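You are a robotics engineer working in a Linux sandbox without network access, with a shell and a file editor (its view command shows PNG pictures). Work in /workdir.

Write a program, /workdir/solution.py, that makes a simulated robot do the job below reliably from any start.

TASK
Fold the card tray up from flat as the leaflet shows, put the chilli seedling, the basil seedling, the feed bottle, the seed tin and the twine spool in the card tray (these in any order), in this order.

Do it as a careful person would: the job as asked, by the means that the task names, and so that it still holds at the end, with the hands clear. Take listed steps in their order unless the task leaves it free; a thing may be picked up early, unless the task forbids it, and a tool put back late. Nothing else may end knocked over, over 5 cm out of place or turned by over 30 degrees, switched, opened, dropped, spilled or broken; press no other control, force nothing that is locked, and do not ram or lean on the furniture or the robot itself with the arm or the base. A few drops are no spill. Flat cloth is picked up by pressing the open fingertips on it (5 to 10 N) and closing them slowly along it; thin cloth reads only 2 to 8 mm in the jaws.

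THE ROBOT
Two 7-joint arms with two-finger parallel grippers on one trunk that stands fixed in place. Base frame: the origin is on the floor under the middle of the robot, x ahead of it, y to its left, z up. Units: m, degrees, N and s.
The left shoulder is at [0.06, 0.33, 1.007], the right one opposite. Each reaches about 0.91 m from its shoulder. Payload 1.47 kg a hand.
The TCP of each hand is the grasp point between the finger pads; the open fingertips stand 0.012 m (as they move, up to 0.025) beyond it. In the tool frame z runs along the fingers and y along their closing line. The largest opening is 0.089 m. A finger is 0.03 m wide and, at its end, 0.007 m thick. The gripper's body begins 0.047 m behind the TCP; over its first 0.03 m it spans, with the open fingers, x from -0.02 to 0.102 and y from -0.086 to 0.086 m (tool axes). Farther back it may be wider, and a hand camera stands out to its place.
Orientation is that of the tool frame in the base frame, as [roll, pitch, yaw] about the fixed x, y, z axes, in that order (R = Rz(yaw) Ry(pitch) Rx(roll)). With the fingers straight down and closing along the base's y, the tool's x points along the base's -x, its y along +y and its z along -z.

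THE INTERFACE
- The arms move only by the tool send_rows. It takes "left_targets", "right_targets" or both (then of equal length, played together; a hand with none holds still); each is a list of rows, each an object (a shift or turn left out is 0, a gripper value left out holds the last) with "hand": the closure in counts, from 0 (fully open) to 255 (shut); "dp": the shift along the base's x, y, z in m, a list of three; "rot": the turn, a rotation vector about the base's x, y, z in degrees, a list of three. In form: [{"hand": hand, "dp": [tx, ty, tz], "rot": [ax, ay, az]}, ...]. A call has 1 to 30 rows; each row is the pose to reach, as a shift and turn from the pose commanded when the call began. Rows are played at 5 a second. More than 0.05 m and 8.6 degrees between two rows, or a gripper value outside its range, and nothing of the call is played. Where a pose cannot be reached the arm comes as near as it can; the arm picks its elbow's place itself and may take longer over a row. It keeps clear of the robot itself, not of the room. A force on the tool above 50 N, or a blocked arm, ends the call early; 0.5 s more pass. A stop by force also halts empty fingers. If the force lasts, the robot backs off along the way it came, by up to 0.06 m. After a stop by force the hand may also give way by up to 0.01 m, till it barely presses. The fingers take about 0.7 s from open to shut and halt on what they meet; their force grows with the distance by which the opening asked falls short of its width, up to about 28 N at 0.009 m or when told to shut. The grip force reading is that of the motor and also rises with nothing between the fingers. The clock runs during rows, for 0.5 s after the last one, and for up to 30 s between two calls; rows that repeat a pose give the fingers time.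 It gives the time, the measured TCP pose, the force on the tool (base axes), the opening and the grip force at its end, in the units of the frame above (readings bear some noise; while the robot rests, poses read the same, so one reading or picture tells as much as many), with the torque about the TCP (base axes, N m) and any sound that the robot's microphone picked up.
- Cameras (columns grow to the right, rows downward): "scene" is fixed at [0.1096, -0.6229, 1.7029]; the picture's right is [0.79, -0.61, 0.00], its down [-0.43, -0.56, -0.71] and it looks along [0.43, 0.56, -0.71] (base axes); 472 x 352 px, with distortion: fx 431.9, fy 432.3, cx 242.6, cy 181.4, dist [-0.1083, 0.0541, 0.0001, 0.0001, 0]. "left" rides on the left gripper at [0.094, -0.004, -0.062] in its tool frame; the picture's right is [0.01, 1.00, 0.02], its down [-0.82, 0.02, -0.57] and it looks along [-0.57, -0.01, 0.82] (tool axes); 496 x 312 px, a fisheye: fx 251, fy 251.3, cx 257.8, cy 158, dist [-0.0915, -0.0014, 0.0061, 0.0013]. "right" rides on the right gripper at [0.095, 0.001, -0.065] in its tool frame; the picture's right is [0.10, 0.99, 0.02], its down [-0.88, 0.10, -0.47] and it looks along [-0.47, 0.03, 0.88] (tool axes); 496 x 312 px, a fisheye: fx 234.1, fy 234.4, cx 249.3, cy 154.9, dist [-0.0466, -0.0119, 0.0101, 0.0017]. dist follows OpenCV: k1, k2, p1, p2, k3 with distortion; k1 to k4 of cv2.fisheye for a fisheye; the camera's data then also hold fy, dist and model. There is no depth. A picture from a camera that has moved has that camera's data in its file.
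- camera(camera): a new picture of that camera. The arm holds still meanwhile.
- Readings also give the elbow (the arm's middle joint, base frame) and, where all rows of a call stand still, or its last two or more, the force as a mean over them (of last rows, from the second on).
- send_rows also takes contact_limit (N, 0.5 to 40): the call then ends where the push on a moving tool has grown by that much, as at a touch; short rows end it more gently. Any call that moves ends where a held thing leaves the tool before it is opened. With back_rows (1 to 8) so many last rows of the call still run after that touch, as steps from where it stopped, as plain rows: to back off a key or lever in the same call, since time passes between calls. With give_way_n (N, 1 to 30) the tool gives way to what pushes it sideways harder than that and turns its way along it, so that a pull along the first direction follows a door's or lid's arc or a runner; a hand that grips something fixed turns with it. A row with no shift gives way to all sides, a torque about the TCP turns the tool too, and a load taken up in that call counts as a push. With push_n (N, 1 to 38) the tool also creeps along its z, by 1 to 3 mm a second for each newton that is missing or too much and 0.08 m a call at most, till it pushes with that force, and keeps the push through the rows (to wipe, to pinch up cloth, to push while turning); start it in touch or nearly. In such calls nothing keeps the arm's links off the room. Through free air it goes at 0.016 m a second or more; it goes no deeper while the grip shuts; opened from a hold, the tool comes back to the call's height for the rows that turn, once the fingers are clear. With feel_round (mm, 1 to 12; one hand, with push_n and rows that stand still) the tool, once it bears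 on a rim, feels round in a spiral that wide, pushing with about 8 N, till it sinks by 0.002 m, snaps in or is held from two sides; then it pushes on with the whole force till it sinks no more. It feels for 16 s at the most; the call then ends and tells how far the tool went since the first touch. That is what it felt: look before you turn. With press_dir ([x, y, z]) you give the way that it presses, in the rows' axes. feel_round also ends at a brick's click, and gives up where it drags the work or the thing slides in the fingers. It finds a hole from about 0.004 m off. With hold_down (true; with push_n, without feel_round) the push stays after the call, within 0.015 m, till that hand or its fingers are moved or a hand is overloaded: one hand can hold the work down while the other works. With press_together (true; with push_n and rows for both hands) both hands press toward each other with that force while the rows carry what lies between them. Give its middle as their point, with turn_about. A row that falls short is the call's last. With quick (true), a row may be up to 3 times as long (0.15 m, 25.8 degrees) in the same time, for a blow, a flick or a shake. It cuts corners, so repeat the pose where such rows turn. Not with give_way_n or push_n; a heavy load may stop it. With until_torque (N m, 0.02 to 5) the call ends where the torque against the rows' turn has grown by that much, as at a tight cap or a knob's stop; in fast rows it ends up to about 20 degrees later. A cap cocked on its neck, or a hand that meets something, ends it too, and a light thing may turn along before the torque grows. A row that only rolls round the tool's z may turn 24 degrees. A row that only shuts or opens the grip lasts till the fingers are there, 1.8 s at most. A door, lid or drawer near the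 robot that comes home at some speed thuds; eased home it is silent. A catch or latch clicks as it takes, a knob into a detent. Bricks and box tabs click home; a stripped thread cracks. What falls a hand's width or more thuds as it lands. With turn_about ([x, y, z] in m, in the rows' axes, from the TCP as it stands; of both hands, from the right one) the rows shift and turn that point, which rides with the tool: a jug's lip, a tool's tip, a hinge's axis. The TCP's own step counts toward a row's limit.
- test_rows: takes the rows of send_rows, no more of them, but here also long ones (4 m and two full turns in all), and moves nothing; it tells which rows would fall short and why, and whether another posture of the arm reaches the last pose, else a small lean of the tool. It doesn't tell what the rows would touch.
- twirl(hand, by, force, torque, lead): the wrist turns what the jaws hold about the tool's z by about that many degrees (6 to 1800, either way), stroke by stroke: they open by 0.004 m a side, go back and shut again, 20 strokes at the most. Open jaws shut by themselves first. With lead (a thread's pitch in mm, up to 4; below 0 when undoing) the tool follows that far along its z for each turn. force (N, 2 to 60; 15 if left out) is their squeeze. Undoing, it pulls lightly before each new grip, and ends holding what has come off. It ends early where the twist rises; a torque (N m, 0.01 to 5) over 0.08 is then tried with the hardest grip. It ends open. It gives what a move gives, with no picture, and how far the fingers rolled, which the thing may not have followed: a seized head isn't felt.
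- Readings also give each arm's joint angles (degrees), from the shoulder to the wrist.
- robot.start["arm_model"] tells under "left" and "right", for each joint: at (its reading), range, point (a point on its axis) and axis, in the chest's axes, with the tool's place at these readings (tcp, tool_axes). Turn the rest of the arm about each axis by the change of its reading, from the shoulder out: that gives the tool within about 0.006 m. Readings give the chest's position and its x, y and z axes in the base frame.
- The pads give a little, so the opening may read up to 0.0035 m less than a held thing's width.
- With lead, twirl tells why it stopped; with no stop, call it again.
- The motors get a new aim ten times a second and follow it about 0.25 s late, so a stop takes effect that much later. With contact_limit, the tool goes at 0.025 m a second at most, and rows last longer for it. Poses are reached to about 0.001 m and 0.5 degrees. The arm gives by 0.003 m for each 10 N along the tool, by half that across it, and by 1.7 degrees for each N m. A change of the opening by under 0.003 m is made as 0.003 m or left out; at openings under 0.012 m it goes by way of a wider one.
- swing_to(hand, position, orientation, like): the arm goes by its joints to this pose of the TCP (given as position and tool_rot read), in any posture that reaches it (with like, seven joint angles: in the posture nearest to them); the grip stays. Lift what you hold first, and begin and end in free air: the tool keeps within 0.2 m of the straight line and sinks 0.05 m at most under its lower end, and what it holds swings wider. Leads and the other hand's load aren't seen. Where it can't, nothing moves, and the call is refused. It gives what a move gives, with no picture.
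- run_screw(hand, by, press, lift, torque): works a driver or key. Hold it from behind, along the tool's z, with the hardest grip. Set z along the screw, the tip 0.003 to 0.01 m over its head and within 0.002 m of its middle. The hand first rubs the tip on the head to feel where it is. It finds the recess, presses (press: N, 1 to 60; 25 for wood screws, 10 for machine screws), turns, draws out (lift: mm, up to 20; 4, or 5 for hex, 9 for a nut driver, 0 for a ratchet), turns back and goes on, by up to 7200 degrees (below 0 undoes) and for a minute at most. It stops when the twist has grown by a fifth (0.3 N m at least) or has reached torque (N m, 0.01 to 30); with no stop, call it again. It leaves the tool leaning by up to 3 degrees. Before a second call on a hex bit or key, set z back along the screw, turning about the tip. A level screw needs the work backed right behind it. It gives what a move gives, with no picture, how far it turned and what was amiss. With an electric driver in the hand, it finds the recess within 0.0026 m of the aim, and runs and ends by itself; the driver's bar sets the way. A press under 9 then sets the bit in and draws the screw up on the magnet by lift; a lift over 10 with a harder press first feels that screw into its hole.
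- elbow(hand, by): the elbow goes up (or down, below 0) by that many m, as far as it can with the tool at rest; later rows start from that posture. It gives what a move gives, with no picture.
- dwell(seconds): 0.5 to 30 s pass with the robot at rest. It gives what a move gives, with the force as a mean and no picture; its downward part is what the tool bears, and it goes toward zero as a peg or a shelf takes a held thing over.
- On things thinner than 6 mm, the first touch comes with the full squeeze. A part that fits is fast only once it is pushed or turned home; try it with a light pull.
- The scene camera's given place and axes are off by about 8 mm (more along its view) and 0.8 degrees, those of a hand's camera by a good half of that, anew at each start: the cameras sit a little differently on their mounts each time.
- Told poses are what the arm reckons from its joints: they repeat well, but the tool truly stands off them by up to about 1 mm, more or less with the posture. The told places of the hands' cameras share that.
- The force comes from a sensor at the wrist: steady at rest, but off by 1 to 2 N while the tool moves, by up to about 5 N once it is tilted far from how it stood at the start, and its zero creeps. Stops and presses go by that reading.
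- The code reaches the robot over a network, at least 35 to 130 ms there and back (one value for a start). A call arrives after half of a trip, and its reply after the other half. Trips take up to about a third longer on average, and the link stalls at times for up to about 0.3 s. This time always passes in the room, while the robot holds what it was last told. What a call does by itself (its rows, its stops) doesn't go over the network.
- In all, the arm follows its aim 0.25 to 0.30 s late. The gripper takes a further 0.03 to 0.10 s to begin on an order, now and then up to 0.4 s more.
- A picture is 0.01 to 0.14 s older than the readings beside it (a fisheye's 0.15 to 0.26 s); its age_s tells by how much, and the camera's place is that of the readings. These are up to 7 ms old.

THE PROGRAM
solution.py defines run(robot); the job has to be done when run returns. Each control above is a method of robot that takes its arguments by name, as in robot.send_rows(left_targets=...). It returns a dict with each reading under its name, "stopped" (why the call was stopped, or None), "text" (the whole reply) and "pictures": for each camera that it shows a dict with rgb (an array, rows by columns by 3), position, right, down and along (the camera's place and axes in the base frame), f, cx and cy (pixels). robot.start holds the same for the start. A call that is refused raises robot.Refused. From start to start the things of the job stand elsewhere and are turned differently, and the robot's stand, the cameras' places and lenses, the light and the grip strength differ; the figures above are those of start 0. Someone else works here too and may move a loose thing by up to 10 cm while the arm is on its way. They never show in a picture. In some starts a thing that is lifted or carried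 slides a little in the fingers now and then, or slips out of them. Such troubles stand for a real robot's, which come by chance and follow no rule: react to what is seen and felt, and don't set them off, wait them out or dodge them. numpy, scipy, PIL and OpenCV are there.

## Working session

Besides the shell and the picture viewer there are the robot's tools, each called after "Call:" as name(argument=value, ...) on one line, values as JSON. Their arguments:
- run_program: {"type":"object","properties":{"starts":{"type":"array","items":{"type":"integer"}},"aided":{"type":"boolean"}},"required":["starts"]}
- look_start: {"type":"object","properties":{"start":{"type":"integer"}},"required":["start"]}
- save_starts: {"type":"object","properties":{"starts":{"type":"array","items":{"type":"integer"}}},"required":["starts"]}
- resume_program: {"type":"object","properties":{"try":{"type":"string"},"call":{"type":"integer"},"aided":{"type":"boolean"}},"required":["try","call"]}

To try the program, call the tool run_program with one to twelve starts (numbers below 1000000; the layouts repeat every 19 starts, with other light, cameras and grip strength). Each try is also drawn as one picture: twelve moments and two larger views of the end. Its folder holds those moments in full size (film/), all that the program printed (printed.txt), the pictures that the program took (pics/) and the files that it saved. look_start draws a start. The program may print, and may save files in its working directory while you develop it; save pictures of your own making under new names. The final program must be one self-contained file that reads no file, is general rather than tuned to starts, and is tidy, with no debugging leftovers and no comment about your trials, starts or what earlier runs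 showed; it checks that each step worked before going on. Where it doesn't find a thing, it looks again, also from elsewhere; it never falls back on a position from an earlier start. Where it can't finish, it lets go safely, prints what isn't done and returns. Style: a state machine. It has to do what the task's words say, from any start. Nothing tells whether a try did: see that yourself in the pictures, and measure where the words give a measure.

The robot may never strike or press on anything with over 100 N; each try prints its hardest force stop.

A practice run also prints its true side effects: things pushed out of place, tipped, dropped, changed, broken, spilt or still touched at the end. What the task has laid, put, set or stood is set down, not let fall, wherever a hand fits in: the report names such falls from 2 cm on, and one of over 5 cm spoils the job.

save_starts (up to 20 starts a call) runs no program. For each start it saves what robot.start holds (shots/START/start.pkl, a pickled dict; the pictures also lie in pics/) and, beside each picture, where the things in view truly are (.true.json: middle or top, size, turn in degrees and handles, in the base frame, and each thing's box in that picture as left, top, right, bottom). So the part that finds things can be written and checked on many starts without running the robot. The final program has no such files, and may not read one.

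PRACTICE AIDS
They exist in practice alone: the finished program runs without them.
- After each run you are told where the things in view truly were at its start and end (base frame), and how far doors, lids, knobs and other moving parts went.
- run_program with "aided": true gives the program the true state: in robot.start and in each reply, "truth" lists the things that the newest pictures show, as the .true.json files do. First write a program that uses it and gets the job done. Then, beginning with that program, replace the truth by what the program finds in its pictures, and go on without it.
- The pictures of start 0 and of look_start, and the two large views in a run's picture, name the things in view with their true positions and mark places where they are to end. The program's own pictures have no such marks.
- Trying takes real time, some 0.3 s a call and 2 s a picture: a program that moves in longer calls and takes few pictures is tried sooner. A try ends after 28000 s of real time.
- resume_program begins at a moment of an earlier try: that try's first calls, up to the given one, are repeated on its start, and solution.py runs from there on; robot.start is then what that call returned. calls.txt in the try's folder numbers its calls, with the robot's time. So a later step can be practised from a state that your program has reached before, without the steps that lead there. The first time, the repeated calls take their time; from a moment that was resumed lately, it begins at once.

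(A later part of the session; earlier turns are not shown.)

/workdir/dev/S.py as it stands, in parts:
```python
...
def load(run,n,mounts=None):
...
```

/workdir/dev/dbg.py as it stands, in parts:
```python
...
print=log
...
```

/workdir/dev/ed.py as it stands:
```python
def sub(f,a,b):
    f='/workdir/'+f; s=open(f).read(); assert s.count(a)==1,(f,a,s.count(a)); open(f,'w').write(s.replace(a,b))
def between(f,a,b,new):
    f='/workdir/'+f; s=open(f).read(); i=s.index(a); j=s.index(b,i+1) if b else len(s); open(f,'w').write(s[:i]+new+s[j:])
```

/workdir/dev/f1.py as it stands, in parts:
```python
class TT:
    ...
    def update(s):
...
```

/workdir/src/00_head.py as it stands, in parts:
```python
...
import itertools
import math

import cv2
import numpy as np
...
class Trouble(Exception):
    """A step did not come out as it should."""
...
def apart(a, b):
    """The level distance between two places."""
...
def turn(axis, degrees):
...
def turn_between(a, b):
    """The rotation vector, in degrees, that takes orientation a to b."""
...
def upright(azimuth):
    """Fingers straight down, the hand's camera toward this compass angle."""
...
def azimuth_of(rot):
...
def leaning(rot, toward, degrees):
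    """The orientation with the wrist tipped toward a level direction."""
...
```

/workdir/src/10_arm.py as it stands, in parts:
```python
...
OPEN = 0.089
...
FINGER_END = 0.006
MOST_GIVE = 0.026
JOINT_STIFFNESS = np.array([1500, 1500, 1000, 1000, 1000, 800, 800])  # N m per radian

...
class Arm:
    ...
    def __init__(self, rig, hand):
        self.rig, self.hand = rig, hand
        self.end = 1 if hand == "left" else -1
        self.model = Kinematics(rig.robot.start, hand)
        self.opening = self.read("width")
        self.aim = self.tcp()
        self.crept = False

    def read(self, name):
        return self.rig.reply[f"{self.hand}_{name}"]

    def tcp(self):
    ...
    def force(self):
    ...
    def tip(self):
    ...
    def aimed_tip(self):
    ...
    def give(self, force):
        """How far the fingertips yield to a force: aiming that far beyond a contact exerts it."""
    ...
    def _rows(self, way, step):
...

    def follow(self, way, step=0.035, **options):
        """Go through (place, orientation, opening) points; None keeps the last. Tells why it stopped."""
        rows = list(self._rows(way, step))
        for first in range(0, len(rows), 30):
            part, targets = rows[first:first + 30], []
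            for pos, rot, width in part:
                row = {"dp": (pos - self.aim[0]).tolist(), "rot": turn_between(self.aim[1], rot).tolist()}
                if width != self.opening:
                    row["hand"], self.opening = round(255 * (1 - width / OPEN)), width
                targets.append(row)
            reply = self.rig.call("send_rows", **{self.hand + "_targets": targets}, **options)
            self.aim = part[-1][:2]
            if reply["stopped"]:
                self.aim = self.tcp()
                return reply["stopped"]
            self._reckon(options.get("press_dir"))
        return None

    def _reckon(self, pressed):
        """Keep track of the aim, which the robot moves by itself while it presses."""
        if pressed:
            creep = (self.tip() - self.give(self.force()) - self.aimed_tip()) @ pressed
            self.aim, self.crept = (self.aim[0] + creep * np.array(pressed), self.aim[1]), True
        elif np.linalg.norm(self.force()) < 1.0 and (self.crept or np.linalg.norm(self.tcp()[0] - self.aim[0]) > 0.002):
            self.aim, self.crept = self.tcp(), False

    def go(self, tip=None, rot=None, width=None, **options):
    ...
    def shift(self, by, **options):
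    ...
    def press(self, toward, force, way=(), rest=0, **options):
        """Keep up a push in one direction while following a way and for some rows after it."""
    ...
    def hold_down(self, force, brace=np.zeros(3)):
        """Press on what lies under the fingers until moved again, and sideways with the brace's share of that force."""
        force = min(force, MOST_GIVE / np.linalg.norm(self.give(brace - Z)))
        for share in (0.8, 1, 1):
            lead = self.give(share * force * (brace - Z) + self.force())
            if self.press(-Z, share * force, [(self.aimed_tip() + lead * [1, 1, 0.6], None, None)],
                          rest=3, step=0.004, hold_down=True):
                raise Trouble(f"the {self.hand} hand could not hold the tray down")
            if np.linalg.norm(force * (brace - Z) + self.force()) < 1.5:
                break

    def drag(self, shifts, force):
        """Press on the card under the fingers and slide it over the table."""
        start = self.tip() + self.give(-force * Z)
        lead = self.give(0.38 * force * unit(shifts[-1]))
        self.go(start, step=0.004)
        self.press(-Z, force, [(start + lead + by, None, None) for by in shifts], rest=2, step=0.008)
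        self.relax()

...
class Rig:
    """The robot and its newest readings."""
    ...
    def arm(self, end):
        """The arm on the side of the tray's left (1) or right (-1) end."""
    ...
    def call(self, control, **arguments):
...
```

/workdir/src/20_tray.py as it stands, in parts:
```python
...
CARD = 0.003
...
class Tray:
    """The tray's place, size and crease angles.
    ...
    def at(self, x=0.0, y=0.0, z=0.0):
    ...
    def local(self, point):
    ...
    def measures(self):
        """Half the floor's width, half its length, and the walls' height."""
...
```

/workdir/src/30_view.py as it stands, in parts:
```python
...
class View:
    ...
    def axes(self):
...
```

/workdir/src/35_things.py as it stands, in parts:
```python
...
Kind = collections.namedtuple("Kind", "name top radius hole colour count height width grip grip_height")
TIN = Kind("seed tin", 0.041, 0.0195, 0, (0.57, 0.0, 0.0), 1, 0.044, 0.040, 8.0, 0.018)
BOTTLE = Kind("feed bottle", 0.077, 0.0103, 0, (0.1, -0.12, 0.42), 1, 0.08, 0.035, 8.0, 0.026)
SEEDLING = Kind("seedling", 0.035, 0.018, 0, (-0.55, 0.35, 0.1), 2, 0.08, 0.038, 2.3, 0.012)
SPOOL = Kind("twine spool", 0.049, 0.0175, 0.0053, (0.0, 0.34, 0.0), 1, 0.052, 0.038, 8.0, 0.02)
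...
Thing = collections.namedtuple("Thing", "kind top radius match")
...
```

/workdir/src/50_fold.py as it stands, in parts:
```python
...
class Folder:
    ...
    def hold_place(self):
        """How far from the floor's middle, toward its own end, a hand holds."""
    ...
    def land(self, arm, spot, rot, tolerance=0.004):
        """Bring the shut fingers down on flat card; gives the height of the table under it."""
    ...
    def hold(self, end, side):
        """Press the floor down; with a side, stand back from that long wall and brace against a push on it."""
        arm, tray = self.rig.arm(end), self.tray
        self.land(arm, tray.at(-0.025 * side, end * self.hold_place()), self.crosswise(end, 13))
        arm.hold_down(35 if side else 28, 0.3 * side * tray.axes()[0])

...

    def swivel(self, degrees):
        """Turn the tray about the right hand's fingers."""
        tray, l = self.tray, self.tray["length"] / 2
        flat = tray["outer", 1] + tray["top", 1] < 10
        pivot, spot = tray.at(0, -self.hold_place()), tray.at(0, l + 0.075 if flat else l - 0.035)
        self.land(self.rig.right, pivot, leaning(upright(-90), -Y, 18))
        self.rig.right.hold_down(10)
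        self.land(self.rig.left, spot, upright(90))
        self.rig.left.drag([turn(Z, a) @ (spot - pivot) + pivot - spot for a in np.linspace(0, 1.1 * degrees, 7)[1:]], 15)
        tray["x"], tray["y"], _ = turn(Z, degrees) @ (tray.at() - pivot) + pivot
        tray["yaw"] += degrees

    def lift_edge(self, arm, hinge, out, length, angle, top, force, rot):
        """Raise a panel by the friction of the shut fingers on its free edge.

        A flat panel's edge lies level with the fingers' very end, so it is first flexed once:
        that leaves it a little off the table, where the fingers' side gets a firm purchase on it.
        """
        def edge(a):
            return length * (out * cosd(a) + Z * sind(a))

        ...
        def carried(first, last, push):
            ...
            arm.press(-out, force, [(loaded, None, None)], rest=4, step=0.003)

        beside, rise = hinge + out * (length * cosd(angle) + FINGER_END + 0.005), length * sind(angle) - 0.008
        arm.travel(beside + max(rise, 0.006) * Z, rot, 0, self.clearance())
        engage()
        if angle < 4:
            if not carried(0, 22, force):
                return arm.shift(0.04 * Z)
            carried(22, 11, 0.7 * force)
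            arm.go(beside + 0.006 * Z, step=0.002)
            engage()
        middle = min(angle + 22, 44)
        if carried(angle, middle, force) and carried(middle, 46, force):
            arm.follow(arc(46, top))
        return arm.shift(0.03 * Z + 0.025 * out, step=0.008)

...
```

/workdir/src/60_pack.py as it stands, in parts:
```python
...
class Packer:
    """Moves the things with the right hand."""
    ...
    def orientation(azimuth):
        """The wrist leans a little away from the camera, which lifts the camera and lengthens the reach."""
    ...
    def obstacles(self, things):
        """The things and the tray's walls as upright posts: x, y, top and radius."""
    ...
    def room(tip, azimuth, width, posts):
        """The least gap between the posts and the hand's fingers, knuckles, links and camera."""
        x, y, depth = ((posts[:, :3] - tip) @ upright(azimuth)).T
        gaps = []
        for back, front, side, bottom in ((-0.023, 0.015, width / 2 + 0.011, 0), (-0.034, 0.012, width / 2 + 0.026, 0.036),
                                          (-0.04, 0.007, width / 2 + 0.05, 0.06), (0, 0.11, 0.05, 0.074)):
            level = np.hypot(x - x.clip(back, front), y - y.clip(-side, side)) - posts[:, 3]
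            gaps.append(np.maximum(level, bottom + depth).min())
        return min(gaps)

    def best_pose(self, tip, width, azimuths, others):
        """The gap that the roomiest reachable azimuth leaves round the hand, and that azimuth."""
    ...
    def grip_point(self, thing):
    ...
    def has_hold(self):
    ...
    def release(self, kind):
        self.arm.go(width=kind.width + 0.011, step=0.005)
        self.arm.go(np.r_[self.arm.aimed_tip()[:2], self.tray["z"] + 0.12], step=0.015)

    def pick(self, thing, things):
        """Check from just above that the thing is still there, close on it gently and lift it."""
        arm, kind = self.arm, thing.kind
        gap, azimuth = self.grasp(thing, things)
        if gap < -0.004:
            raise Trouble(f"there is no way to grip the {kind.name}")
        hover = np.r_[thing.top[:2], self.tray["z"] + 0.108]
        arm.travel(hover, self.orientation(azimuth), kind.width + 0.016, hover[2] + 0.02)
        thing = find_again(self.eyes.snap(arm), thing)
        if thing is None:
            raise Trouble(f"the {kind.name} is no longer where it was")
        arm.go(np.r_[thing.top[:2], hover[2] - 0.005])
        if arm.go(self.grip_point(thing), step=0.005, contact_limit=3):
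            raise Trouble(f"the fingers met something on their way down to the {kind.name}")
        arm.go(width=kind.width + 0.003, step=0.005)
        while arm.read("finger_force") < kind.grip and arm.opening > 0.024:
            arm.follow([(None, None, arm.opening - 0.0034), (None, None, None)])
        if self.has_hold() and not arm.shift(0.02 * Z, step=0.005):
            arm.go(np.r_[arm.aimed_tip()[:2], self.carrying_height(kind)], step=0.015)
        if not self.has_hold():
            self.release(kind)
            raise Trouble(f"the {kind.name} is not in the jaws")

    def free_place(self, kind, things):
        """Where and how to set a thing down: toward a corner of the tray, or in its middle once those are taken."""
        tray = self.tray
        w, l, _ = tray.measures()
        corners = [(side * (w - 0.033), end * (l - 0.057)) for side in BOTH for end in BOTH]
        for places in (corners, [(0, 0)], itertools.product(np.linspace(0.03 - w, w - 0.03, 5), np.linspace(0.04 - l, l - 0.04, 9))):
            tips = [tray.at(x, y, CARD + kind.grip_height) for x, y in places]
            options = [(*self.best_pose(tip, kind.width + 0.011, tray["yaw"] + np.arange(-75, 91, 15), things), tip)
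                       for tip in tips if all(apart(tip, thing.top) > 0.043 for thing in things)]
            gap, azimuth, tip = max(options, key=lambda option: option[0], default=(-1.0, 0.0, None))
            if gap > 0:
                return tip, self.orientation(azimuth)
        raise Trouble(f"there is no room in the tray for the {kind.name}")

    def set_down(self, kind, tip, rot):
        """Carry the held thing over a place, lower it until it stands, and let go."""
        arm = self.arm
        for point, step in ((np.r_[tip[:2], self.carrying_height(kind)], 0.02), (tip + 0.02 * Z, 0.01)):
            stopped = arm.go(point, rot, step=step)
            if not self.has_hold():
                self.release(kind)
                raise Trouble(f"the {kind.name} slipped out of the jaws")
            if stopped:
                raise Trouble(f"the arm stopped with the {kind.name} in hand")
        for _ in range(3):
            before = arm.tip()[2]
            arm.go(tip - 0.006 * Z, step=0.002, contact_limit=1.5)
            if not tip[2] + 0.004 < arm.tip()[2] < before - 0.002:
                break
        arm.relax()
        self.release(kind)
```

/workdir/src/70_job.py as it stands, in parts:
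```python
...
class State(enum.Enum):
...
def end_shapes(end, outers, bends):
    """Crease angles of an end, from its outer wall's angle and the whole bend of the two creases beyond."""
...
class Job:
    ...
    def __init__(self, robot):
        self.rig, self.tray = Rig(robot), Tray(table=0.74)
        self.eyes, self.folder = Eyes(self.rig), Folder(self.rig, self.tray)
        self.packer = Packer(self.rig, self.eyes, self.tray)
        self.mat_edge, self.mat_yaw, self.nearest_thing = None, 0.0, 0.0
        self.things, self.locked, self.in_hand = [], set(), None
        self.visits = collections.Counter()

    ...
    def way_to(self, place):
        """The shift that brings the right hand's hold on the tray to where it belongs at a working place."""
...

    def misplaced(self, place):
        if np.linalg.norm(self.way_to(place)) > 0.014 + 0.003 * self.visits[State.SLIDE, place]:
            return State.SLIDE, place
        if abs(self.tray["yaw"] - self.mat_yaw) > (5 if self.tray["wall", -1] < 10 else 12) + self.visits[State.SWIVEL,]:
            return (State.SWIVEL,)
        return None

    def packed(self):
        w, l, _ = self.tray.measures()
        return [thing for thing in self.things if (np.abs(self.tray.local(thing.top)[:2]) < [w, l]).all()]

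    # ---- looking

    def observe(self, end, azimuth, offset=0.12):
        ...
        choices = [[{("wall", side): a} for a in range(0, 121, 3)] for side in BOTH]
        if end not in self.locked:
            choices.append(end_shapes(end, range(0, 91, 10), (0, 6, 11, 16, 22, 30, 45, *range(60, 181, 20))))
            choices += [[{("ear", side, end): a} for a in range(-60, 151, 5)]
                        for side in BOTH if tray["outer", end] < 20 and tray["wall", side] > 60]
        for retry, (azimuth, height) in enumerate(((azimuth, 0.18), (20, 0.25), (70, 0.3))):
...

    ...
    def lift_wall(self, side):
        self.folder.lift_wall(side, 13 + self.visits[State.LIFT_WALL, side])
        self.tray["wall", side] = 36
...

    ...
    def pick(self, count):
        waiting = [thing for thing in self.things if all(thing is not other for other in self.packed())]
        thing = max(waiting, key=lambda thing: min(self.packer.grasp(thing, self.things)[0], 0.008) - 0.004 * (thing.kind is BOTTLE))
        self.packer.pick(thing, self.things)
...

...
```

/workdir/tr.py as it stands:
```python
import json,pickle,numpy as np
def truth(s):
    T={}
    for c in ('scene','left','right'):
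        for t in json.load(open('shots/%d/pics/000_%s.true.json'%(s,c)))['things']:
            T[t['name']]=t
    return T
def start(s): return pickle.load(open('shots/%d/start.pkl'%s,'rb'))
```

```bash
cd /workdir && grep -h "left the tool" runs/*/log.txt | cut -c1-400 | sort | uniq | head; cat dev/dbg.py; dev/fl 033_start3 496 502; dev/fl 033_start3 520 531
```

```text
  [10] left ['stopped in row 7 (left hand): the held thing left the tool; the commanded pose is now the measured one']
  [116] right ['stopped in row 1 (right hand): the held thing left the tool; the commanded pose is now the measured one']
  [14] left ['stopped in row 3 (left hand): the held thing left the tool; the commanded pose is now the measured one']
  [166] left ['stopped in row 14 (left hand): the held thing left the tool; the commanded pose is now the measured one']
  [308] right ['stopped in row 16 (right hand): the held thing left the tool; the commanded pose is now the measured one']
  [67] right ['stopped in row 1 (right hand): the held thing left the tool; the commanded pose is now the measured one']
ARM= {'arm_model': {'left': {'at': [50.56, -14.46, -23.06, 117.54, -5.78, 75.85, -150.41], 'range': [[-175.0, 175.0], [-116.0, 118.0], [-175.0, 175.0], [-3.0, 181.0], [-175.0, 175.0], [-95.0, 178.0], [-175.0, 175.0]], 'point': [[0.06, 0.33, 0.0], [0.06, 0.33, 0.0], [0.0135, 0.3865, 0.2837], [0.0591, 0.3635, 0.2958], [0.3682, 0.1971, 0.287], [0.3682, 0.1971, 0.287], [0.4344, 0.1595, 0.1901]], 'axis': [[0.0, 0.0, -1.0], [0.7723, 0.6353, 0.0], [0.1587, -0.1929, -0.9683], [0.4696, 0.8774, -0.0978], [-0.8435, 0.4786, 0.2439], [0.4935, 0.8698, -0.0002], [-0.0004, 0.0004, 1.0]], 'slides': [False, False, False, False, False, False, False], 'tcp': [0.4344, 0.1595, 0.0403], 'tool_axes': [[-1.0, -0.0003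, -0.0004], [-0.0003, 1.0, -0.0004], [0.0004, -0.0004, -1.0]]}, 'right': {'at': [-30.99, 8.5, -9.66, 104.61, 1.54, 67.05, 138.81], 'range': [[-175.0, 175.0], [-116.0, 118.0], [-175.0, 175.0], [-3.0, 181.0], [-175.0, 175.0], [-95.0, 178.0], [-175.0, 175.0]], 'point': [[0.06, -0.33, 0.0], [0.06, -0.33, 0.0], [0.0971, -0.3523, 0.2898], [0.1365, -0.3862, 0.2821], [0.398, -0.612, 0.2197], [0.398, -0.612, 0.2197], [0.4552, -0.662, 0.1227]], 'axis': [[0.0, 0.0, 1.0], [0.5149, 0.8573, 0.0], [0.1267, -0.0761, 0.989], [0.6499, 0.7596, -0.0248], [0.6932, -0.6058, -0.3905], [0.658, 0.753, -0.0001], [-0.0005, 0.0003, -1.0]], 'slides': [False, False, False, False, False, False, False], 'tcp': [0.4551, -0.662, -0.0271], 'tool_axes': [[-1.0, -0.0008, 0.0005], [-0.0008, 1.0, 0.0003], [-0.0005, 0.0003, -1.0]]}}, 'chest position': [-0.0, -0.0002, 1.0071]}
import pickle, traceback
np.set_printoptions(precision=4,suppress=True,linewidth=200)
_log=open('log.txt','w'); _full=open('full.txt','w'); TR={}; NC=[0]
def log(*a):
    s=' '.join(str(x) for x in a)+'\n'; _log.write(s); _log.flush(); _full.write('## '+s)
print=log
def _note(rep):
    for t in rep.get('truth') or []: TR[t['name']]=t
def angles():
    return ' '.join('%s=%.0f'%(''.join(w[0] for w in n.split()[2:]),t['now']) for n,t in sorted(TR.items()) if abs(t.get('now',0))>1.5)
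def tinfo():
    t=TR.get('card tray',{}); return '%s %s %s t%s'%(angles(),t.get('centre'),t.get('yaw'),t.get('tilt'))
_call=Rig.call
def _dcall(self,control,**a):
    rep=_call(self,control,**a); _note(rep); NC[0]+=1
    extra=[l for l in rep['text'].split('\n') if not l.startswith(('left','right','chest','clock','stops so far'))]
    h='left' if 'left_targets' in a or a.get('hand')=='left' or a.get('camera')=='left' else 'right'
    r=self.reply
    _full.write('%d %s %s t=%s p%s F%s w%s g%s q%s | %s %s\n'%(NC[0],control,h,r['clock'],getattr(self,h).tip(),r[h+'_ft_force'],r[h+'_width'],r[h+'_finger_force'],np.round(r[h+'_joint angles']).astype(int),tinfo(),extra if control!='camera' else ''));_full.flush()
    if control=='camera':
        pickle.dump({'pic':rep['pictures'][a['camera']],'cam':a['camera'],'truth':rep.get('truth'),'reply':{k:v for k,v in r.items() if k!='pictures'}},open('p%03d.pkl'%NC[0],'wb'))
    elif extra and 'as much as was asked' not in extra[0]: log('  [%d]'%NC[0],h,[e[:220] for e in extra])
    return rep
Rig.call=_dcall
def st(arm,tag=''):
    log('[%d]'%NC[0],tag,arm.hand[0],arm.tip(),'F',arm.force(),'w',arm.read('width'),'|',tinfo())
def devrig(robot,n0=0):
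    NC[0]=n0
    if 'arm_model' not in robot.start: robot.start.update(ARM)
    if 'left_position' not in robot.start:
        robot.start.update(robot.dwell(seconds=0.5)); NC[0]+=1
    _note(robot.start); g=Rig(robot)
    for a in (g.left,g.right):
        if np.linalg.norm(a.force())>2: a.aim=(a.aim[0]-a.give(a.force()),a.aim[1]); a.crept=True
    return g
497 right t=1084.0 p[ 0.3741 -0.0565  0.8539] F[-0.8, -0.2, -0.1] w0.0536 g0.1 | bw=91 fw=91 lbe=90 lfe=90 liw=89 low=90 lwt=90 rbe=90 rfe=90 riw=92 row=90 rwt=87 [0.406, 0.138, 0.748] -96.0 t0 
498 dwell right t=1085.1 p[ 0.3741 -0.0567  0.8539] F[-1.0, -0.2, -0.3] w0.0536 g0.0 | bw=91 fw=91 lbe=90 lfe=90 liw=89 low=90 lwt=90 rbe=90 rfe=90 riw=92 row=90 rwt=87 [0.406, 0.138, 0.748] -96.0 t0 
500 right t=1086.0 p[ 0.3759 -0.0569  0.8485] F[-0.8, -0.4, -0.3] w0.0536 g0.0 | bw=91 fw=91 lbe=90 lfe=90 liw=89 low=90 lwt=90 rbe=90 rfe=90 riw=92 row=90 rwt=87 [0.406, 0.138, 0.748] -96.0 t0 
501 right t=1090.3 p[ 0.3754 -0.0566  0.7657] F[-0.7, -0.3, 0.4] w0.0536 g0.1 | bw=91 fw=91 lbe=90 lfe=90 liw=89 low=90 lwt=90 rbe=90 rfe=90 riw=92 row=90 rwt=87 [0.406, 0.138, 0.748] -96.0 t0 ["stopp
502 right t=1094.7 p[ 0.4197 -0.2199  0.9458] F[-0.9, -0.4, -0.5] w0.0536 g0.0 | bw=91 fw=91 lbe=90 lfe=90 liw=89 low=90 lwt=90 rbe=90 rfe=90 riw=92 row=90 rwt=87 [0.406, 0.138, 0.748] -96.0 t0 
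521 right t=1135.4 p[ 0.3738 -0.057   0.854 ] F[-1.1, -0.3, -0.7] w0.0536 g0.0 | bw=91 fw=91 lbe=90 lfe=90 liw=89 low=90 lwt=90 rbe=90 rfe=90 riw=92 row=90 rwt=87 [0.406, 0.138, 0.748] -96.0 t0 
522 dwell right t=1136.4 p[ 0.3738 -0.057   0.8544] F[-0.7, -0.2, -0.4] w0.0536 g0.2 | bw=91 fw=91 lbe=90 lfe=90 liw=89 low=90 lwt=90 rbe=90 rfe=90 riw=92 row=90 rwt=87 [0.406, 0.138, 0.748] -96.0 t0 
524 right t=1137.3 p[ 0.3755 -0.057   0.8492] F[-0.6, 0.0, -0.3] w0.0536 g0.1 | bw=91 fw=91 lbe=90 lfe=90 liw=89 low=90 lwt=90 rbe=90 rfe=90 riw=92 row=90 rwt=87 [0.406, 0.138, 0.748] -96.0 t0 
525 right t=1141.3 p[ 0.3757 -0.0571  0.7663] F[-0.7, 0.0, -0.4] w0.0536 g0.1 | bw=91 fw=91 lbe=90 lfe=90 liw=89 low=90 lwt=90 rbe=90 rfe=90 riw=92 row=90 rwt=87 [0.406, 0.138, 0.748] -96.0 t0 
526 right t=1143.0 p[ 0.375  -0.0564  0.766 ] F[-0.7, 0.1, -0.4] w0.0407 g0.0 | bw=91 fw=91 lbe=90 lfe=90 liw=89 low=90 lwt=90 rbe=90 rfe=90 riw=92 row=90 rwt=87 [0.406, 0.138, 0.748] -96.0 t0 
527 right t=1144.0 p[ 0.3748 -0.0569  0.7665] F[-1.0, 0.1, -0.6] w0.038 g0.8 | bw=91 fw=91 lbe=90 lfe=90 liw=89 low=90 lwt=90 rbe=90 rfe=90 riw=92 row=90 rwt=87 [0.406, 0.138, 0.748] -96.0 t0 
528 right t=1145.2 p[ 0.3749 -0.0569  0.7662] F[-1.0, 0.1, -0.2] w0.0346 g3.0 | bw=91 fw=91 lbe=90 lfe=90 liw=89 low=90 lwt=90 rbe=90 rfe=90 riw=92 row=90 rwt=87 [0.406, 0.138, 0.748] -96.0 t0 
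529 right t=1146.8 p[ 0.3756 -0.0564  0.7863] F[-0.8, -0.2, -0.9] w0.0346 g3.3 | bw=91 fw=91 lbe=90 lfe=90 liw=89 low=90 lwt=90 rbe=90 rfe=90 riw=92 row=90 rwt=87 [0.406, 0.138, 0.748] -96.0 t0 
530 right t=1148.6 p[ 0.3758 -0.0562  0.8634] F[-1.0, -0.2, -0.9] w0.0346 g2.9 | bw=91 fw=91 lbe=90 lfe=90 liw=89 low=90 lwt=90 rbe=90 rfe=90 riw=92 row=90 rwt=87 [0.406, 0.138, 0.748] -96.0 t0 
531 right t=1150.8 p[ 0.3739 -0.0559  0.8634] F[-0.8, -0.1, -0.7] w0.0346 g2.9 | bw=91 fw=91 lbe=90 lfe=90 liw=89 low=90 lwt=90 rbe=90 rfe=90 riw=92 row=90 rwt=87 [0.406, 0.138, 0.748] -96.0 t0 
```

```bash
cd /workdir/dev && python3 - <<'EOF'
from ed import *
# 1 hold
sub('src/10_arm.py','MOST_GIVE = 0.026\n','')
sub('src/10_arm.py','''        self.crept = False

    def read''','''        self.crept = False
        self.most_give = 0.031  # an arm that lags much farther behind its aim counts as blocked

    def read''')
between('src/10_arm.py','        force = min(force, MOST_GIVE','    def drag(','''        force = min(force, self.most_give / np.linalg.norm(self.give(brace - Z)))
        for share in (0.8, 1, 1, 1):
            lead = self.give(share * force * (brace - Z) + self.force())
            if self.press(-Z, share * force, [(self.aimed_tip() + lead * [1, 1, 0.6], None, None)],
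                          rest=3, step=0.004, hold_down=True):
                self.most_give *= 0.9
                raise Trouble(f"the {self.hand} hand could not hold the tray down")
            if np.linalg.norm(force * (brace - Z) + self.force()) < (1.0 if brace.any() else 2.0):
                break

''')
sub('src/50_fold.py','0.3 * side * tray.axes()[0]','0.33 * side * tray.axes()[0]')
sub('src/70_job.py','13 + self.visits[State.LIFT_WALL, side])','14 if self.visits[State.LIFT_WALL, side] % 2 else 15.5)')
sub('src/50_fold.py','''            carried(22, 11, 0.7 * force)''','''            self.rig.call("dwell", seconds=1)
            carried(22, 11, 0.7 * force)''')
# 5 follow
between('src/10_arm.py','    def follow(self','    def _reckon(','''    def follow(self, way, step=0.035, **options):
        """Go through (place, orientation, opening) points; None keeps the last. Tells why it stopped."""
        rows = list(self._rows(way, step))
        while rows:
            played, targets = min(len(rows), 30), []
            for pos, rot, width in rows[:played]:
                row = {"dp": (pos - self.aim[0]).tolist(), "rot": turn_between(self.aim[1], rot).tolist()}
                if width != self.opening:
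                    row["hand"], self.opening = round(255 * (1 - width / OPEN)), width
                targets.append(row)
            reply = self.rig.call("send_rows", **{self.hand + "_targets": targets}, **options)
            self.aim = rows[played - 1][:2]
            if reply["stopped"]:
                slipped = re.search(r"in row (\\d+).*left the tool", reply["text"])
                self.aim = self.tcp()
                if self.carrying or not slipped:
                    return reply["stopped"]
                played, self.opening = int(slipped[1]), self.read("width")
            else:
                self._reckon(options.get("press_dir"))
            del rows[:played]
        return None

''')
sub('src/10_arm.py','''        self.crept = False
        self.most''','''        self.crept = self.carrying = False
        self.most''')
sub('src/00_head.py','import math\n','import math\nimport re\n')
# 2 swivel
between('src/50_fold.py','    def swivel(self','    def lift_edge(','''    def swivel(self, degrees):
        """Turn the tray about the right hand's fingers, by its flat left end."""
        tray = self.tray
        pivot, spot = tray.at(0, -self.hold_place()), tray.at(0, tray["length"] / 2 + 0.075)
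        self.land(self.rig.right, pivot, leaning(upright(-90), -Y, 18))
        self.rig.right.hold_down(6)
        self.land(self.rig.left, spot, upright(90))
        self.rig.left.drag([turn(Z, a) @ (spot - pivot) + pivot - spot for a in np.linspace(0, 1.25 * degrees, 7)[1:]], 15)
        tray["x"], tray["y"], _ = turn(Z, degrees) @ (tray.at() - pivot) + pivot
        tray["yaw"] += degrees

''')
between('src/70_job.py','    def misplaced(self','    def packed(','''    def misplaced(self, place):
        """The step that the tray needs to lie at a working place; once it has been there, it may drift a little."""
        tray, settled = self.tray, place == self.place
        if np.linalg.norm(self.way_to(place)) > (0.028 if settled else 0.014 + 0.003 * self.visits[State.SLIDE, place]):
            return State.SLIDE, place
        askew = 14 if settled or tray["wall", -1] > 10 else 5 + 1.5 * self.visits[State.SWIVEL,]
        if abs(tray["yaw"] - self.mat_yaw) > askew and tray["outer", 1] + tray["top", 1] < 10:
            return (State.SWIVEL,)
        self.place = place
        return None

''')
sub('src/70_job.py','self.things, self.locked, self.in_hand = [], set(), None','self.things, self.locked, self.place, self.in_hand = [], set(), None, None')
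# 3 observe
sub('src/70_job.py','''        if end not in self.locked:
            choices.append(end_shapes(end, range(0, 91, 10), (0, 6, 11, 16, 22, 30, 45, *range(60, 181, 20))))
            choices +=''','''        if end not in self.locked:
            if self.visits[State.LIFT_FLAP, end]:
                choices.append(end_shapes(end, range(0, 91, 10), (0, 6, 11, 16, 22, 30, 45, *range(60, 181, 20))))
            choices +=''')
# 4 packing
sub('src/60_pack.py','(-0.034, 0.012, width / 2 + 0.026, 0.036)','(-0.03, 0.012, width / 2 + 0.025, 0.042)')
sub('src/35_things.py','2.3, 0.012)','2.3, 0.018)')
EOF
sed -n 1,5p /workdir/runs/033_start3/calls.txt; ls /workdir/dev /workdir/shots | head -80
```

```text
1 5.5 s swing_to
2 11.0 s swing_to
3 12.0 s send_rows
4 13.1 s dwell
5 13.1 s camera
/workdir/dev:
L
M.pkl
S.py
cam.py
dbg.py
e1.py
e10.py
e11.py
e12.py
e13.py
e2.py
e3.py
e4.py
e5.py
e6.py
e7.py
e8.py
e9.py
ed.py
f1.py
fl
g1.py
j.py
layouts.py
lg
lib0.py
mk
mont.py
o1.py
o2.py
o3.py
saved.py
sv
t1.py
t10.py
t11.py
t12.py
t2.py
t3.py
t4.py
t5.py
t6.py
t7.py
t8.py
t9.py
x1.py

/workdir/shots:
0
1
10
11
12
13
14
15
16
17
18
2
3
4
5
6
7
8
9
```

```bash
cd /workdir/dev && cat S.py t12.py | head -80; python3 - <<'EOF'
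from ed import *
sub('src/60_pack.py','end * (l - 0.057))','end * max(0.047, l - 0.06))')
sub('src/60_pack.py','self.best_pose(tip, kind.width + 0.011,','self.best_pose(tip, kind.width + 0.008,')
sub('src/60_pack.py','self.arm.go(width=kind.width + 0.011, step=0.005)','self.arm.carrying = False\n        self.arm.go(width=kind.width + 0.008, step=0.005)')
sub('src/60_pack.py','            if gap > 0:','            if gap > -0.002:')
sub('src/60_pack.py','''        if arm.go(self.grip_point(thing), step=0.005, contact_limit=3):
''','''        arm.go(self.grip_point(thing), step=0.005, contact_limit=3)
        if arm.tip()[2] > self.grip_point(thing)[2] + 0.004:
''')
sub('src/60_pack.py','''        if self.has_hold() and not arm.shift(''','''        arm.carrying = self.has_hold()
        if arm.carrying and not arm.shift(''')
sub('src/70_job.py','0.008) - 0.004 * (thing.kind is BOTTLE))','0.004) - 0.006 * (thing.kind is BOTTLE))')
EOF
```

```text
import sys,glob; sys.path[:0]=['/workdir','/workdir/dev']
for f in sorted(glob.glob('/workdir/src/[0-8]*.py')): exec(compile(open(f).read(),f,'exec'))
import tr,pickle,time
np.set_printoptions(precision=4,suppress=True,linewidth=200)
def mkview(pic,reply,hand,mount=None):
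    v=View(pic,np.zeros(6) if mount is None else mount)
    for h in HANDS:
        pos=np.array(reply[h+'_position']); rot=Rotation.from_euler('xyz',reply[h+'_tool_rot'],degrees=True).as_matrix()
        for b in hand_boxes(reply[h+'_width'])[:4 if h==hand else None]: v.hide(pos+b@rot.T)
    return v
def overlay(v,t,k=1):
    im=cv2.resize((v.rgb*(0.6+0.4*v.clear[...,None])).astype('u1'),None,fx=k,fy=k,interpolation=cv2.INTER_CUBIC)
    for c in t.faces(v.eye()):
        p=np.concatenate(np.linspace(c,np.roll(c,-1,0),6,endpoint=False,axis=1))
        cv2.polylines(im,[np.round(((v.project(p)+.5)*k-.5)*16).astype('i4')],True,(0,0,255),1,cv2.LINE_AA,4)
    return im
def mont(ims,cols,out='/workdir/v/o.png'):
    ims=list(ims)
    while len(ims)%cols: ims.append(ims[0]*0)
    cv2.imwrite(out,np.vstack([np.hstack(ims[i:i+cols]) for i in range(0,len(ims),cols)])[...,::-1])
def load(run,n,mounts=None):
    d=pickle.load(open('/workdir/runs/%s/p%03d.pkl'%(run,n),'rb'))
    v=mkview(d['pic'],d['reply'],d['cam'],None if mounts is None else mounts[d['cam']]); v.T={t['name']:t for t in d['truth'] or []}; v.cam=d['cam']; v.n=n; v.reply=d['reply']
    return v
def pics(run): return sorted(int(f[-7:-4]) for f in glob.glob('/workdir/runs/%s/p[0-9][0-9][0-9].pkl'%run))
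def truetray(T,h):
    c=T['card tray']; t=Tray(c['foot_top_z'][0]); t.values.update(x=c['centre'][0],y=c['centre'][1],yaw=c['yaw']+90,length=c['size'][0],width=c['size'][1],height=h); return t
def state(run,n):
    vals,M=pickle.load(open('/workdir/runs/%s/s%03d.pkl'%(run,n),'rb')); t=Tray(0); t.values.update(vals); return load(run,n,M),t
import S
from S import *
exec(open('dev/g1.py').read().split('def terr')[0])
run='030_start3'; prev=None
def endshape(e,o,b): 
    top=min(b,10+b/2,88); return {('outer',e):o,('top',e):top,('inner',e):b-top}
for n in sorted(int(f[-7:-4]) for f in glob.glob('runs/%s/s*.pkl'%run)):
    v,t=state(run,n); tv=dict(t.values); out=[]
    c=v.T.get('card tray')
    if prev:
        ch=[k for k in tv if isinstance(k,tuple) and abs(tv[k]-prev[k])>5]
        t0=time.time()
        for k in ch: t[k]=prev[k]
        for k in ch:
            if k[0] in('wall','ear'):
                A=np.arange(0,131,4) if k[0]=='wall' else np.arange(-60,161,5)
                sc=choose_shape([v],t,[{k:a} for a in A]); out.append('%s %.0f/%.0f m%.0f'%(k,t[k],tv[k],sc.max()-sc[abs(A-t[k])>18].max()))
        for e in BOTH:
            if any(k[0] in('outer','top','inner') and k[1]==e for k in ch):
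                sc=choose_shape([v],t,[endshape(e,o,b) for o in range(0,101,10) for b in (0,7,14,21,30,45,60,80,100,120,140,160,180)])
                out.append('end%d %s/%s'%(e,[t[c,e] for c in('outer','top','inner')],[round(tv[c,e]) for c in('outer','top','inner')]))
        out.append('%.1fs'%(time.time()-t0))
    sh=fit_tray([v],t,PLACE)
    print(n,v.cam[0],'%.2f'%sh,c and np.round((t.at()[:2]-c['centre'][:2])*1e3,1),' '.join(out)); prev=tv
```

```bash
cd /workdir && cat > dev/t13.py <<'EOF'
import S
from S import *
st=pickle.load(open('shots/0/start.pkl','rb'))
class R: start=st
rig=Rig(R())
for L,W,h in ((0.199,0.120,0.058),(0.199,0.147,0.058),(0.239,0.12,0.052),(0.22,0.135,0.055)):
  for order in ((SEEDLING,SEEDLING,SPOOL,TIN,BOTTLE),(BOTTLE,SPOOL,SEEDLING,SEEDLING,TIN),(TIN,SPOOL,BOTTLE,SEEDLING,SEEDLING)):
    t=Tray(0.746); t.values.update(x=0.47,y=0.12,yaw=5,length=L,width=W,height=h)
    p=Packer(rig,None,t); th=[]; out=[]; t0=time.time()
    for k in order:
        try: tip,rot=p.free_place(k,th)
        except Trouble as e: out.append(str(e)); break
        out.append('%s %s az%.0f gap%.0f'%(k.name[-4:],np.round(t.local(tip)[:2]*1e3),azimuth_of(rot)-5,1e3*p.room(tip,azimuth_of(rot),k.width+0.008,p.obstacles(th))))
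        th.append(Thing(k,np.r_[tip[:2],0.749+k.top],k.radius,1))
    print(L,W,'%.1fs'%(time.time()-t0),' | '.join(out))
EOF
PYTHONPATH=dev python3 dev/t13.py
```

```text
Traceback (most recent call last):
  File "/workdir/dev/t13.py", line 1, in <module>
    import S
  File "/workdir/dev/S.py", line 2, in <module>
    for f in sorted(glob.glob('/workdir/src/[0-8]*.py')): exec(compile(open(f).read(),f,'exec'))
                                                          ~~~~^^^^^^^^^^^^^^^^^^^^^^^^^^^^^^^^^^
  File "/workdir/src/00_head.py", line 9, in <module>
    import cv2
ModuleNotFoundError: No module named 'cv2'
```

```bash
cd /workdir && python3 dev/t13.py
```

```text
0.199 0.12 0.5s ling [-27. -47.] az0 gap2 | ling [-27.  47.] az0 gap2 | pool [ 27. -47.] az0 gap-0 |  tin [15. 15.] az90 gap-0 | there is no room in the tray for the feed bottle
0.199 0.12 0.5s ttle [ 27. -47.] az0 gap10 | pool [-27. -47.] az0 gap4 | ling [-27.  47.] az0 gap2 | ling [15. -0.] az-45 gap2 | there is no room in the tray for the seed tin
0.199 0.12 0.3s  tin [-27. -47.] az0 gap2 | pool [-27.  47.] az0 gap4 | ttle [ 27. -47.] az0 gap10 | ling [27. 47.] az0 gap2 | there is no room in the tray for the seedling
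0.199 0.147 0.2s ling [-41. -47.] az0 gap2 | ling [-40.  47.] az0 gap2 | pool [ 40. -47.] az0 gap4 |  tin [40. 47.] az0 gap2 | ttle [0. 0.] az75 gap3
0.199 0.147 0.4s ttle [ 40. -47.] az0 gap10 | pool [-41. -47.] az0 gap4 | ling [-40.  47.] az0 gap2 | ling [40. 47.] az0 gap2 |  tin [ 0. 15.] az90 gap-1
0.199 0.147 0.2s  tin [-41. -47.] az0 gap2 | pool [-40.  47.] az0 gap4 | ttle [ 40. -47.] az0 gap10 | ling [40. 47.] az0 gap2 | ling [0. 0.] az0 gap2
0.239 0.12 0.2s ling [-27. -60.] az0 gap8 | ling [-27.  59.] az0 gap8 | pool [ 27. -60.] az0 gap-0 |  tin [0. 0.] az-60 gap6 | ttle [27. 60.] az0 gap5
0.239 0.12 0.2s ttle [ 27. -60.] az0 gap16 | pool [27. 60.] az0 gap10 | ling [-27. -60.] az0 gap8 | ling [-27.  59.] az0 gap8 |  tin [0. 0.] az-75 gap5
0.239 0.12 0.2s  tin [-27. -60.] az0 gap8 | pool [ 27. -60.] az0 gap10 | ttle [27. 60.] az0 gap16 | ling [-27.  59.] az0 gap8 | ling [0. 0.] az90 gap10
0.22 0.135 0.2s ling [-35. -50.] az0 gap5 | ling [-34.  50.] az0 gap5 | pool [ 34. -50.] az0 gap7 |  tin [35. 50.] az0 gap5 | ttle [0. 0.] az75 gap2
0.22 0.135 0.3s ttle [ 34. -50.] az0 gap13 | pool [-35. -50.] az0 gap7 | ling [-34.  50.] az0 gap5 | ling [35. 50.] az0 gap5 | there is no room in the tray for the seed tin
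0.22 0.135 0.2s  tin [-35. -50.] az0 gap5 | pool [-34.  50.] az0 gap7 | ttle [ 34. -50.] az0 gap13 | ling [35. 50.] az0 gap5 | ling [0. 0.] az0 gap-0
```

```bash
cd /workdir/dev && python3 - <<'EOF'
from ed import *
between('src/60_pack.py','    def free_place(','    def set_down(','''    def free_place(self, kind, things):
        """Where and how to set a thing down.

        Tall things go toward the left end and back corners are filled first, so that the wrist leans over
        low things or none. The middle comes last.
        """
        tray, own_end = self.tray, 1 if kind.height > 0.06 else -1
        w, l, _ = tray.measures()
        corners = [[(side * (w - 0.033), end * max(0.047, l - 0.06))] for end in (own_end, -own_end) for side in (1, -1)]
        anywhere = itertools.product(np.linspace(0.03 - w, w - 0.03, 5), np.linspace(0.04 - l, l - 0.04, 9))
        for places in (*corners, [(0, 0.003)], anywhere):
            tips = [tray.at(x, y, CARD + kind.grip_height) for x, y in places]
            options = [(*self.best_pose(tip, kind.width + 0.008, tray["yaw"] + np.arange(-75, 91, 15), things), tip)
                       for tip in tips if all(apart(tip, thing.top) > 0.043 for thing in things)]
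            gap, azimuth, tip = max(options, key=lambda option: option[0], default=(-1.0, 0.0, None))
            if gap > -0.003:
                return tip, self.orientation(azimuth)
        raise Trouble(f"there is no room in the tray for the {kind.name}")

''')
sub('src/35_things.py','0.040, 8.0, 0.018)','0.040, 8.0, 0.021)')
EOF
cd ..; cat dev/layouts.py | head -30; cat shots/0/pics/000_scene.true.json | head -c 1500; ls shots/0 shots/0/pics
```

```text
import sys; sys.path.insert(0,'/workdir')
import tr, numpy as np
for s in range(19):
    T=tr.truth(s); t=T['card tray']
    b=T.get('parts board',{}); l=T.get('leaflet',{})
    its=[T.get(n,{}).get('centre') for n in ('chilli seedling','basil seedling','feed bottle','seed tin','twine spool')]
    print(s,'tray',t['centre'][:2],t['yaw'],t['size'][:2],'board',b.get('centre',[0,0])[:2],b.get('yaw'),'leaf',l.get('centre',[0,0])[:2],l.get('yaw'))
    print('     ',[i and i[:2] for i in its])
{"time_s": 0.0, "things": [{"name": "card tray", "centre": [0.674, 0.212, 0.742], "size": [0.232, 0.129, 0.003], "yaw": -115.0, "tilt": 0, "foot_top_z": [0.74, 0.743], "box": [201, 153, 255, 208]}, {"name": "chilli seedling", "centre": [0.533, -0.104, 0.788], "size": [0.038, 0.039, 0.079], "yaw": -71.0, "tilt": 0, "foot_top_z": [0.748, 0.827], "box": [247, 243, 262, 270]}, {"name": "card tray inside", "top": [0.677, 0.211, 0.743], "size": [0.188, 0.102], "yaw": -115.0}, {"name": "basil seedling", "centre": [0.546, -0.194, 0.788], "size": [0.038, 0.039, 0.079], "yaw": -173.0, "tilt": 0, "foot_top_z": [0.748, 0.827], "box": [273, 263, 287, 288]}, {"name": "feed bottle", "centre": [0.67, -0.109, 0.787], "size": [0.033, 0.033, 0.077], "yaw": 93.0, "tilt": 0, "foot_top_z": [0.748, 0.825], "box": [287, 220, 300, 245]}, {"name": "seed tin",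 "centre": [0.594, -0.126, 0.768], "size": [0.038, 0.038, 0.04], "yaw": -28.0, "tilt": 0, "foot_top_z": [0.748, 0.788], "box": [269, 244, 284, 264]}, {"name": "twine spool", "centre": [0.62, -0.201, 0.774], "size": [0.039, 0.039, 0.052], "yaw": 152.0, "tilt": 0, "foot_top_z": [0.748, 0.8], "box": [295, 255, 311, 279]}, {"name": "card tray right front ear", "centre": [0.532, 0.122, 0.742], "handles": [[0.526, 0.098, 0.742]], "moves": "turns", "axis": [-0.91, 0.42, 0.0], "pivot": [0.542, 0.149, 0.742], "now": 0.0, "shut_open": [90.0, 0.0], "box": [195, 207, 215, 225]}, {"name": "card tray front wall", "centre": [0.59, 0.251, 0.742], "moves": "turns"shots/0:
pics
start.pkl

shots/0/pics:
000_left.json
000_left.png
000_left.true.json
000_right.json
000_right.png
000_right.true.json
000_scene.json
000_scene.png
000_scene.true.json
```

```bash
cd /workdir && python3 dev/t13.py && dev/mk dev/j.py
```

```text
0.199 0.12 0.1s ling [27. 47.] az0 gap2 | ling [-27.  47.] az0 gap2 | pool [ 27. -47.] az15 gap4 |  tin [-27. -47.] az0 gap1 | ttle [-0.  3.] az90 gap7
0.199 0.12 0.1s ttle [27. 47.] az0 gap10 | pool [ 27. -47.] az15 gap4 | ling [-27.  47.] az0 gap2 | ling [-27. -47.] az0 gap2 |  tin [-0.  3.] az90 gap1
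0.199 0.12 0.1s  tin [ 27. -47.] az0 gap5 | pool [-27. -47.] az0 gap4 | ttle [27. 47.] az0 gap10 | ling [-27.  47.] az0 gap2 | ling [-0.  3.] az90 gap7
0.199 0.147 0.1s ling [40. 47.] az0 gap2 | ling [-40.  47.] az0 gap2 | pool [ 40. -47.] az15 gap4 |  tin [-41. -47.] az0 gap1 | ttle [-0.  3.] az90 gap8
0.199 0.147 0.1s ttle [40. 47.] az0 gap10 | pool [ 40. -47.] az15 gap4 | ling [-40.  47.] az0 gap2 | ling [-41. -47.] az0 gap2 |  tin [-0.  3.] az75 gap1
0.199 0.147 0.1s  tin [ 40. -47.] az0 gap5 | pool [-41. -47.] az0 gap4 | ttle [40. 47.] az0 gap10 | ling [-40.  47.] az0 gap2 | ling [-0.  3.] az90 gap8
0.239 0.12 0.1s ling [27. 60.] az0 gap8 | ling [-27.  59.] az0 gap8 | pool [ 27. -60.] az0 gap10 |  tin [-27. -60.] az0 gap8 | ttle [-0.  3.] az90 gap16
0.239 0.12 0.1s ttle [27. 60.] az0 gap16 | pool [ 27. -60.] az0 gap10 | ling [-27.  59.] az0 gap8 | ling [-27. -60.] az0 gap8 |  tin [-0.  3.] az75 gap8
0.239 0.12 0.1s  tin [ 27. -60.] az0 gap11 | pool [-27. -60.] az0 gap8 | ttle [27. 60.] az0 gap16 | ling [-27.  59.] az0 gap8 | ling [-0.  3.] az90 gap10
0.22 0.135 0.1s ling [35. 50.] az0 gap5 | ling [-34.  50.] az0 gap5 | pool [ 34. -50.] az0 gap7 |  tin [-35. -50.] az0 gap7 | ttle [-0.  3.] az90 gap10
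0.22 0.135 0.1s ttle [35. 50.] az0 gap13 | pool [ 34. -50.] az0 gap7 | ling [-34.  50.] az0 gap5 | ling [-35. -50.] az0 gap5 |  tin [-0.  3.] az75 gap1
0.22 0.135 0.1s  tin [ 34. -50.] az0 gap8 | pool [-35. -50.] az0 gap7 | ttle [35. 50.] az0 gap13 | ling [-34.  50.] az0 gap5 | ling [-0.  3.] az90 gap8
```

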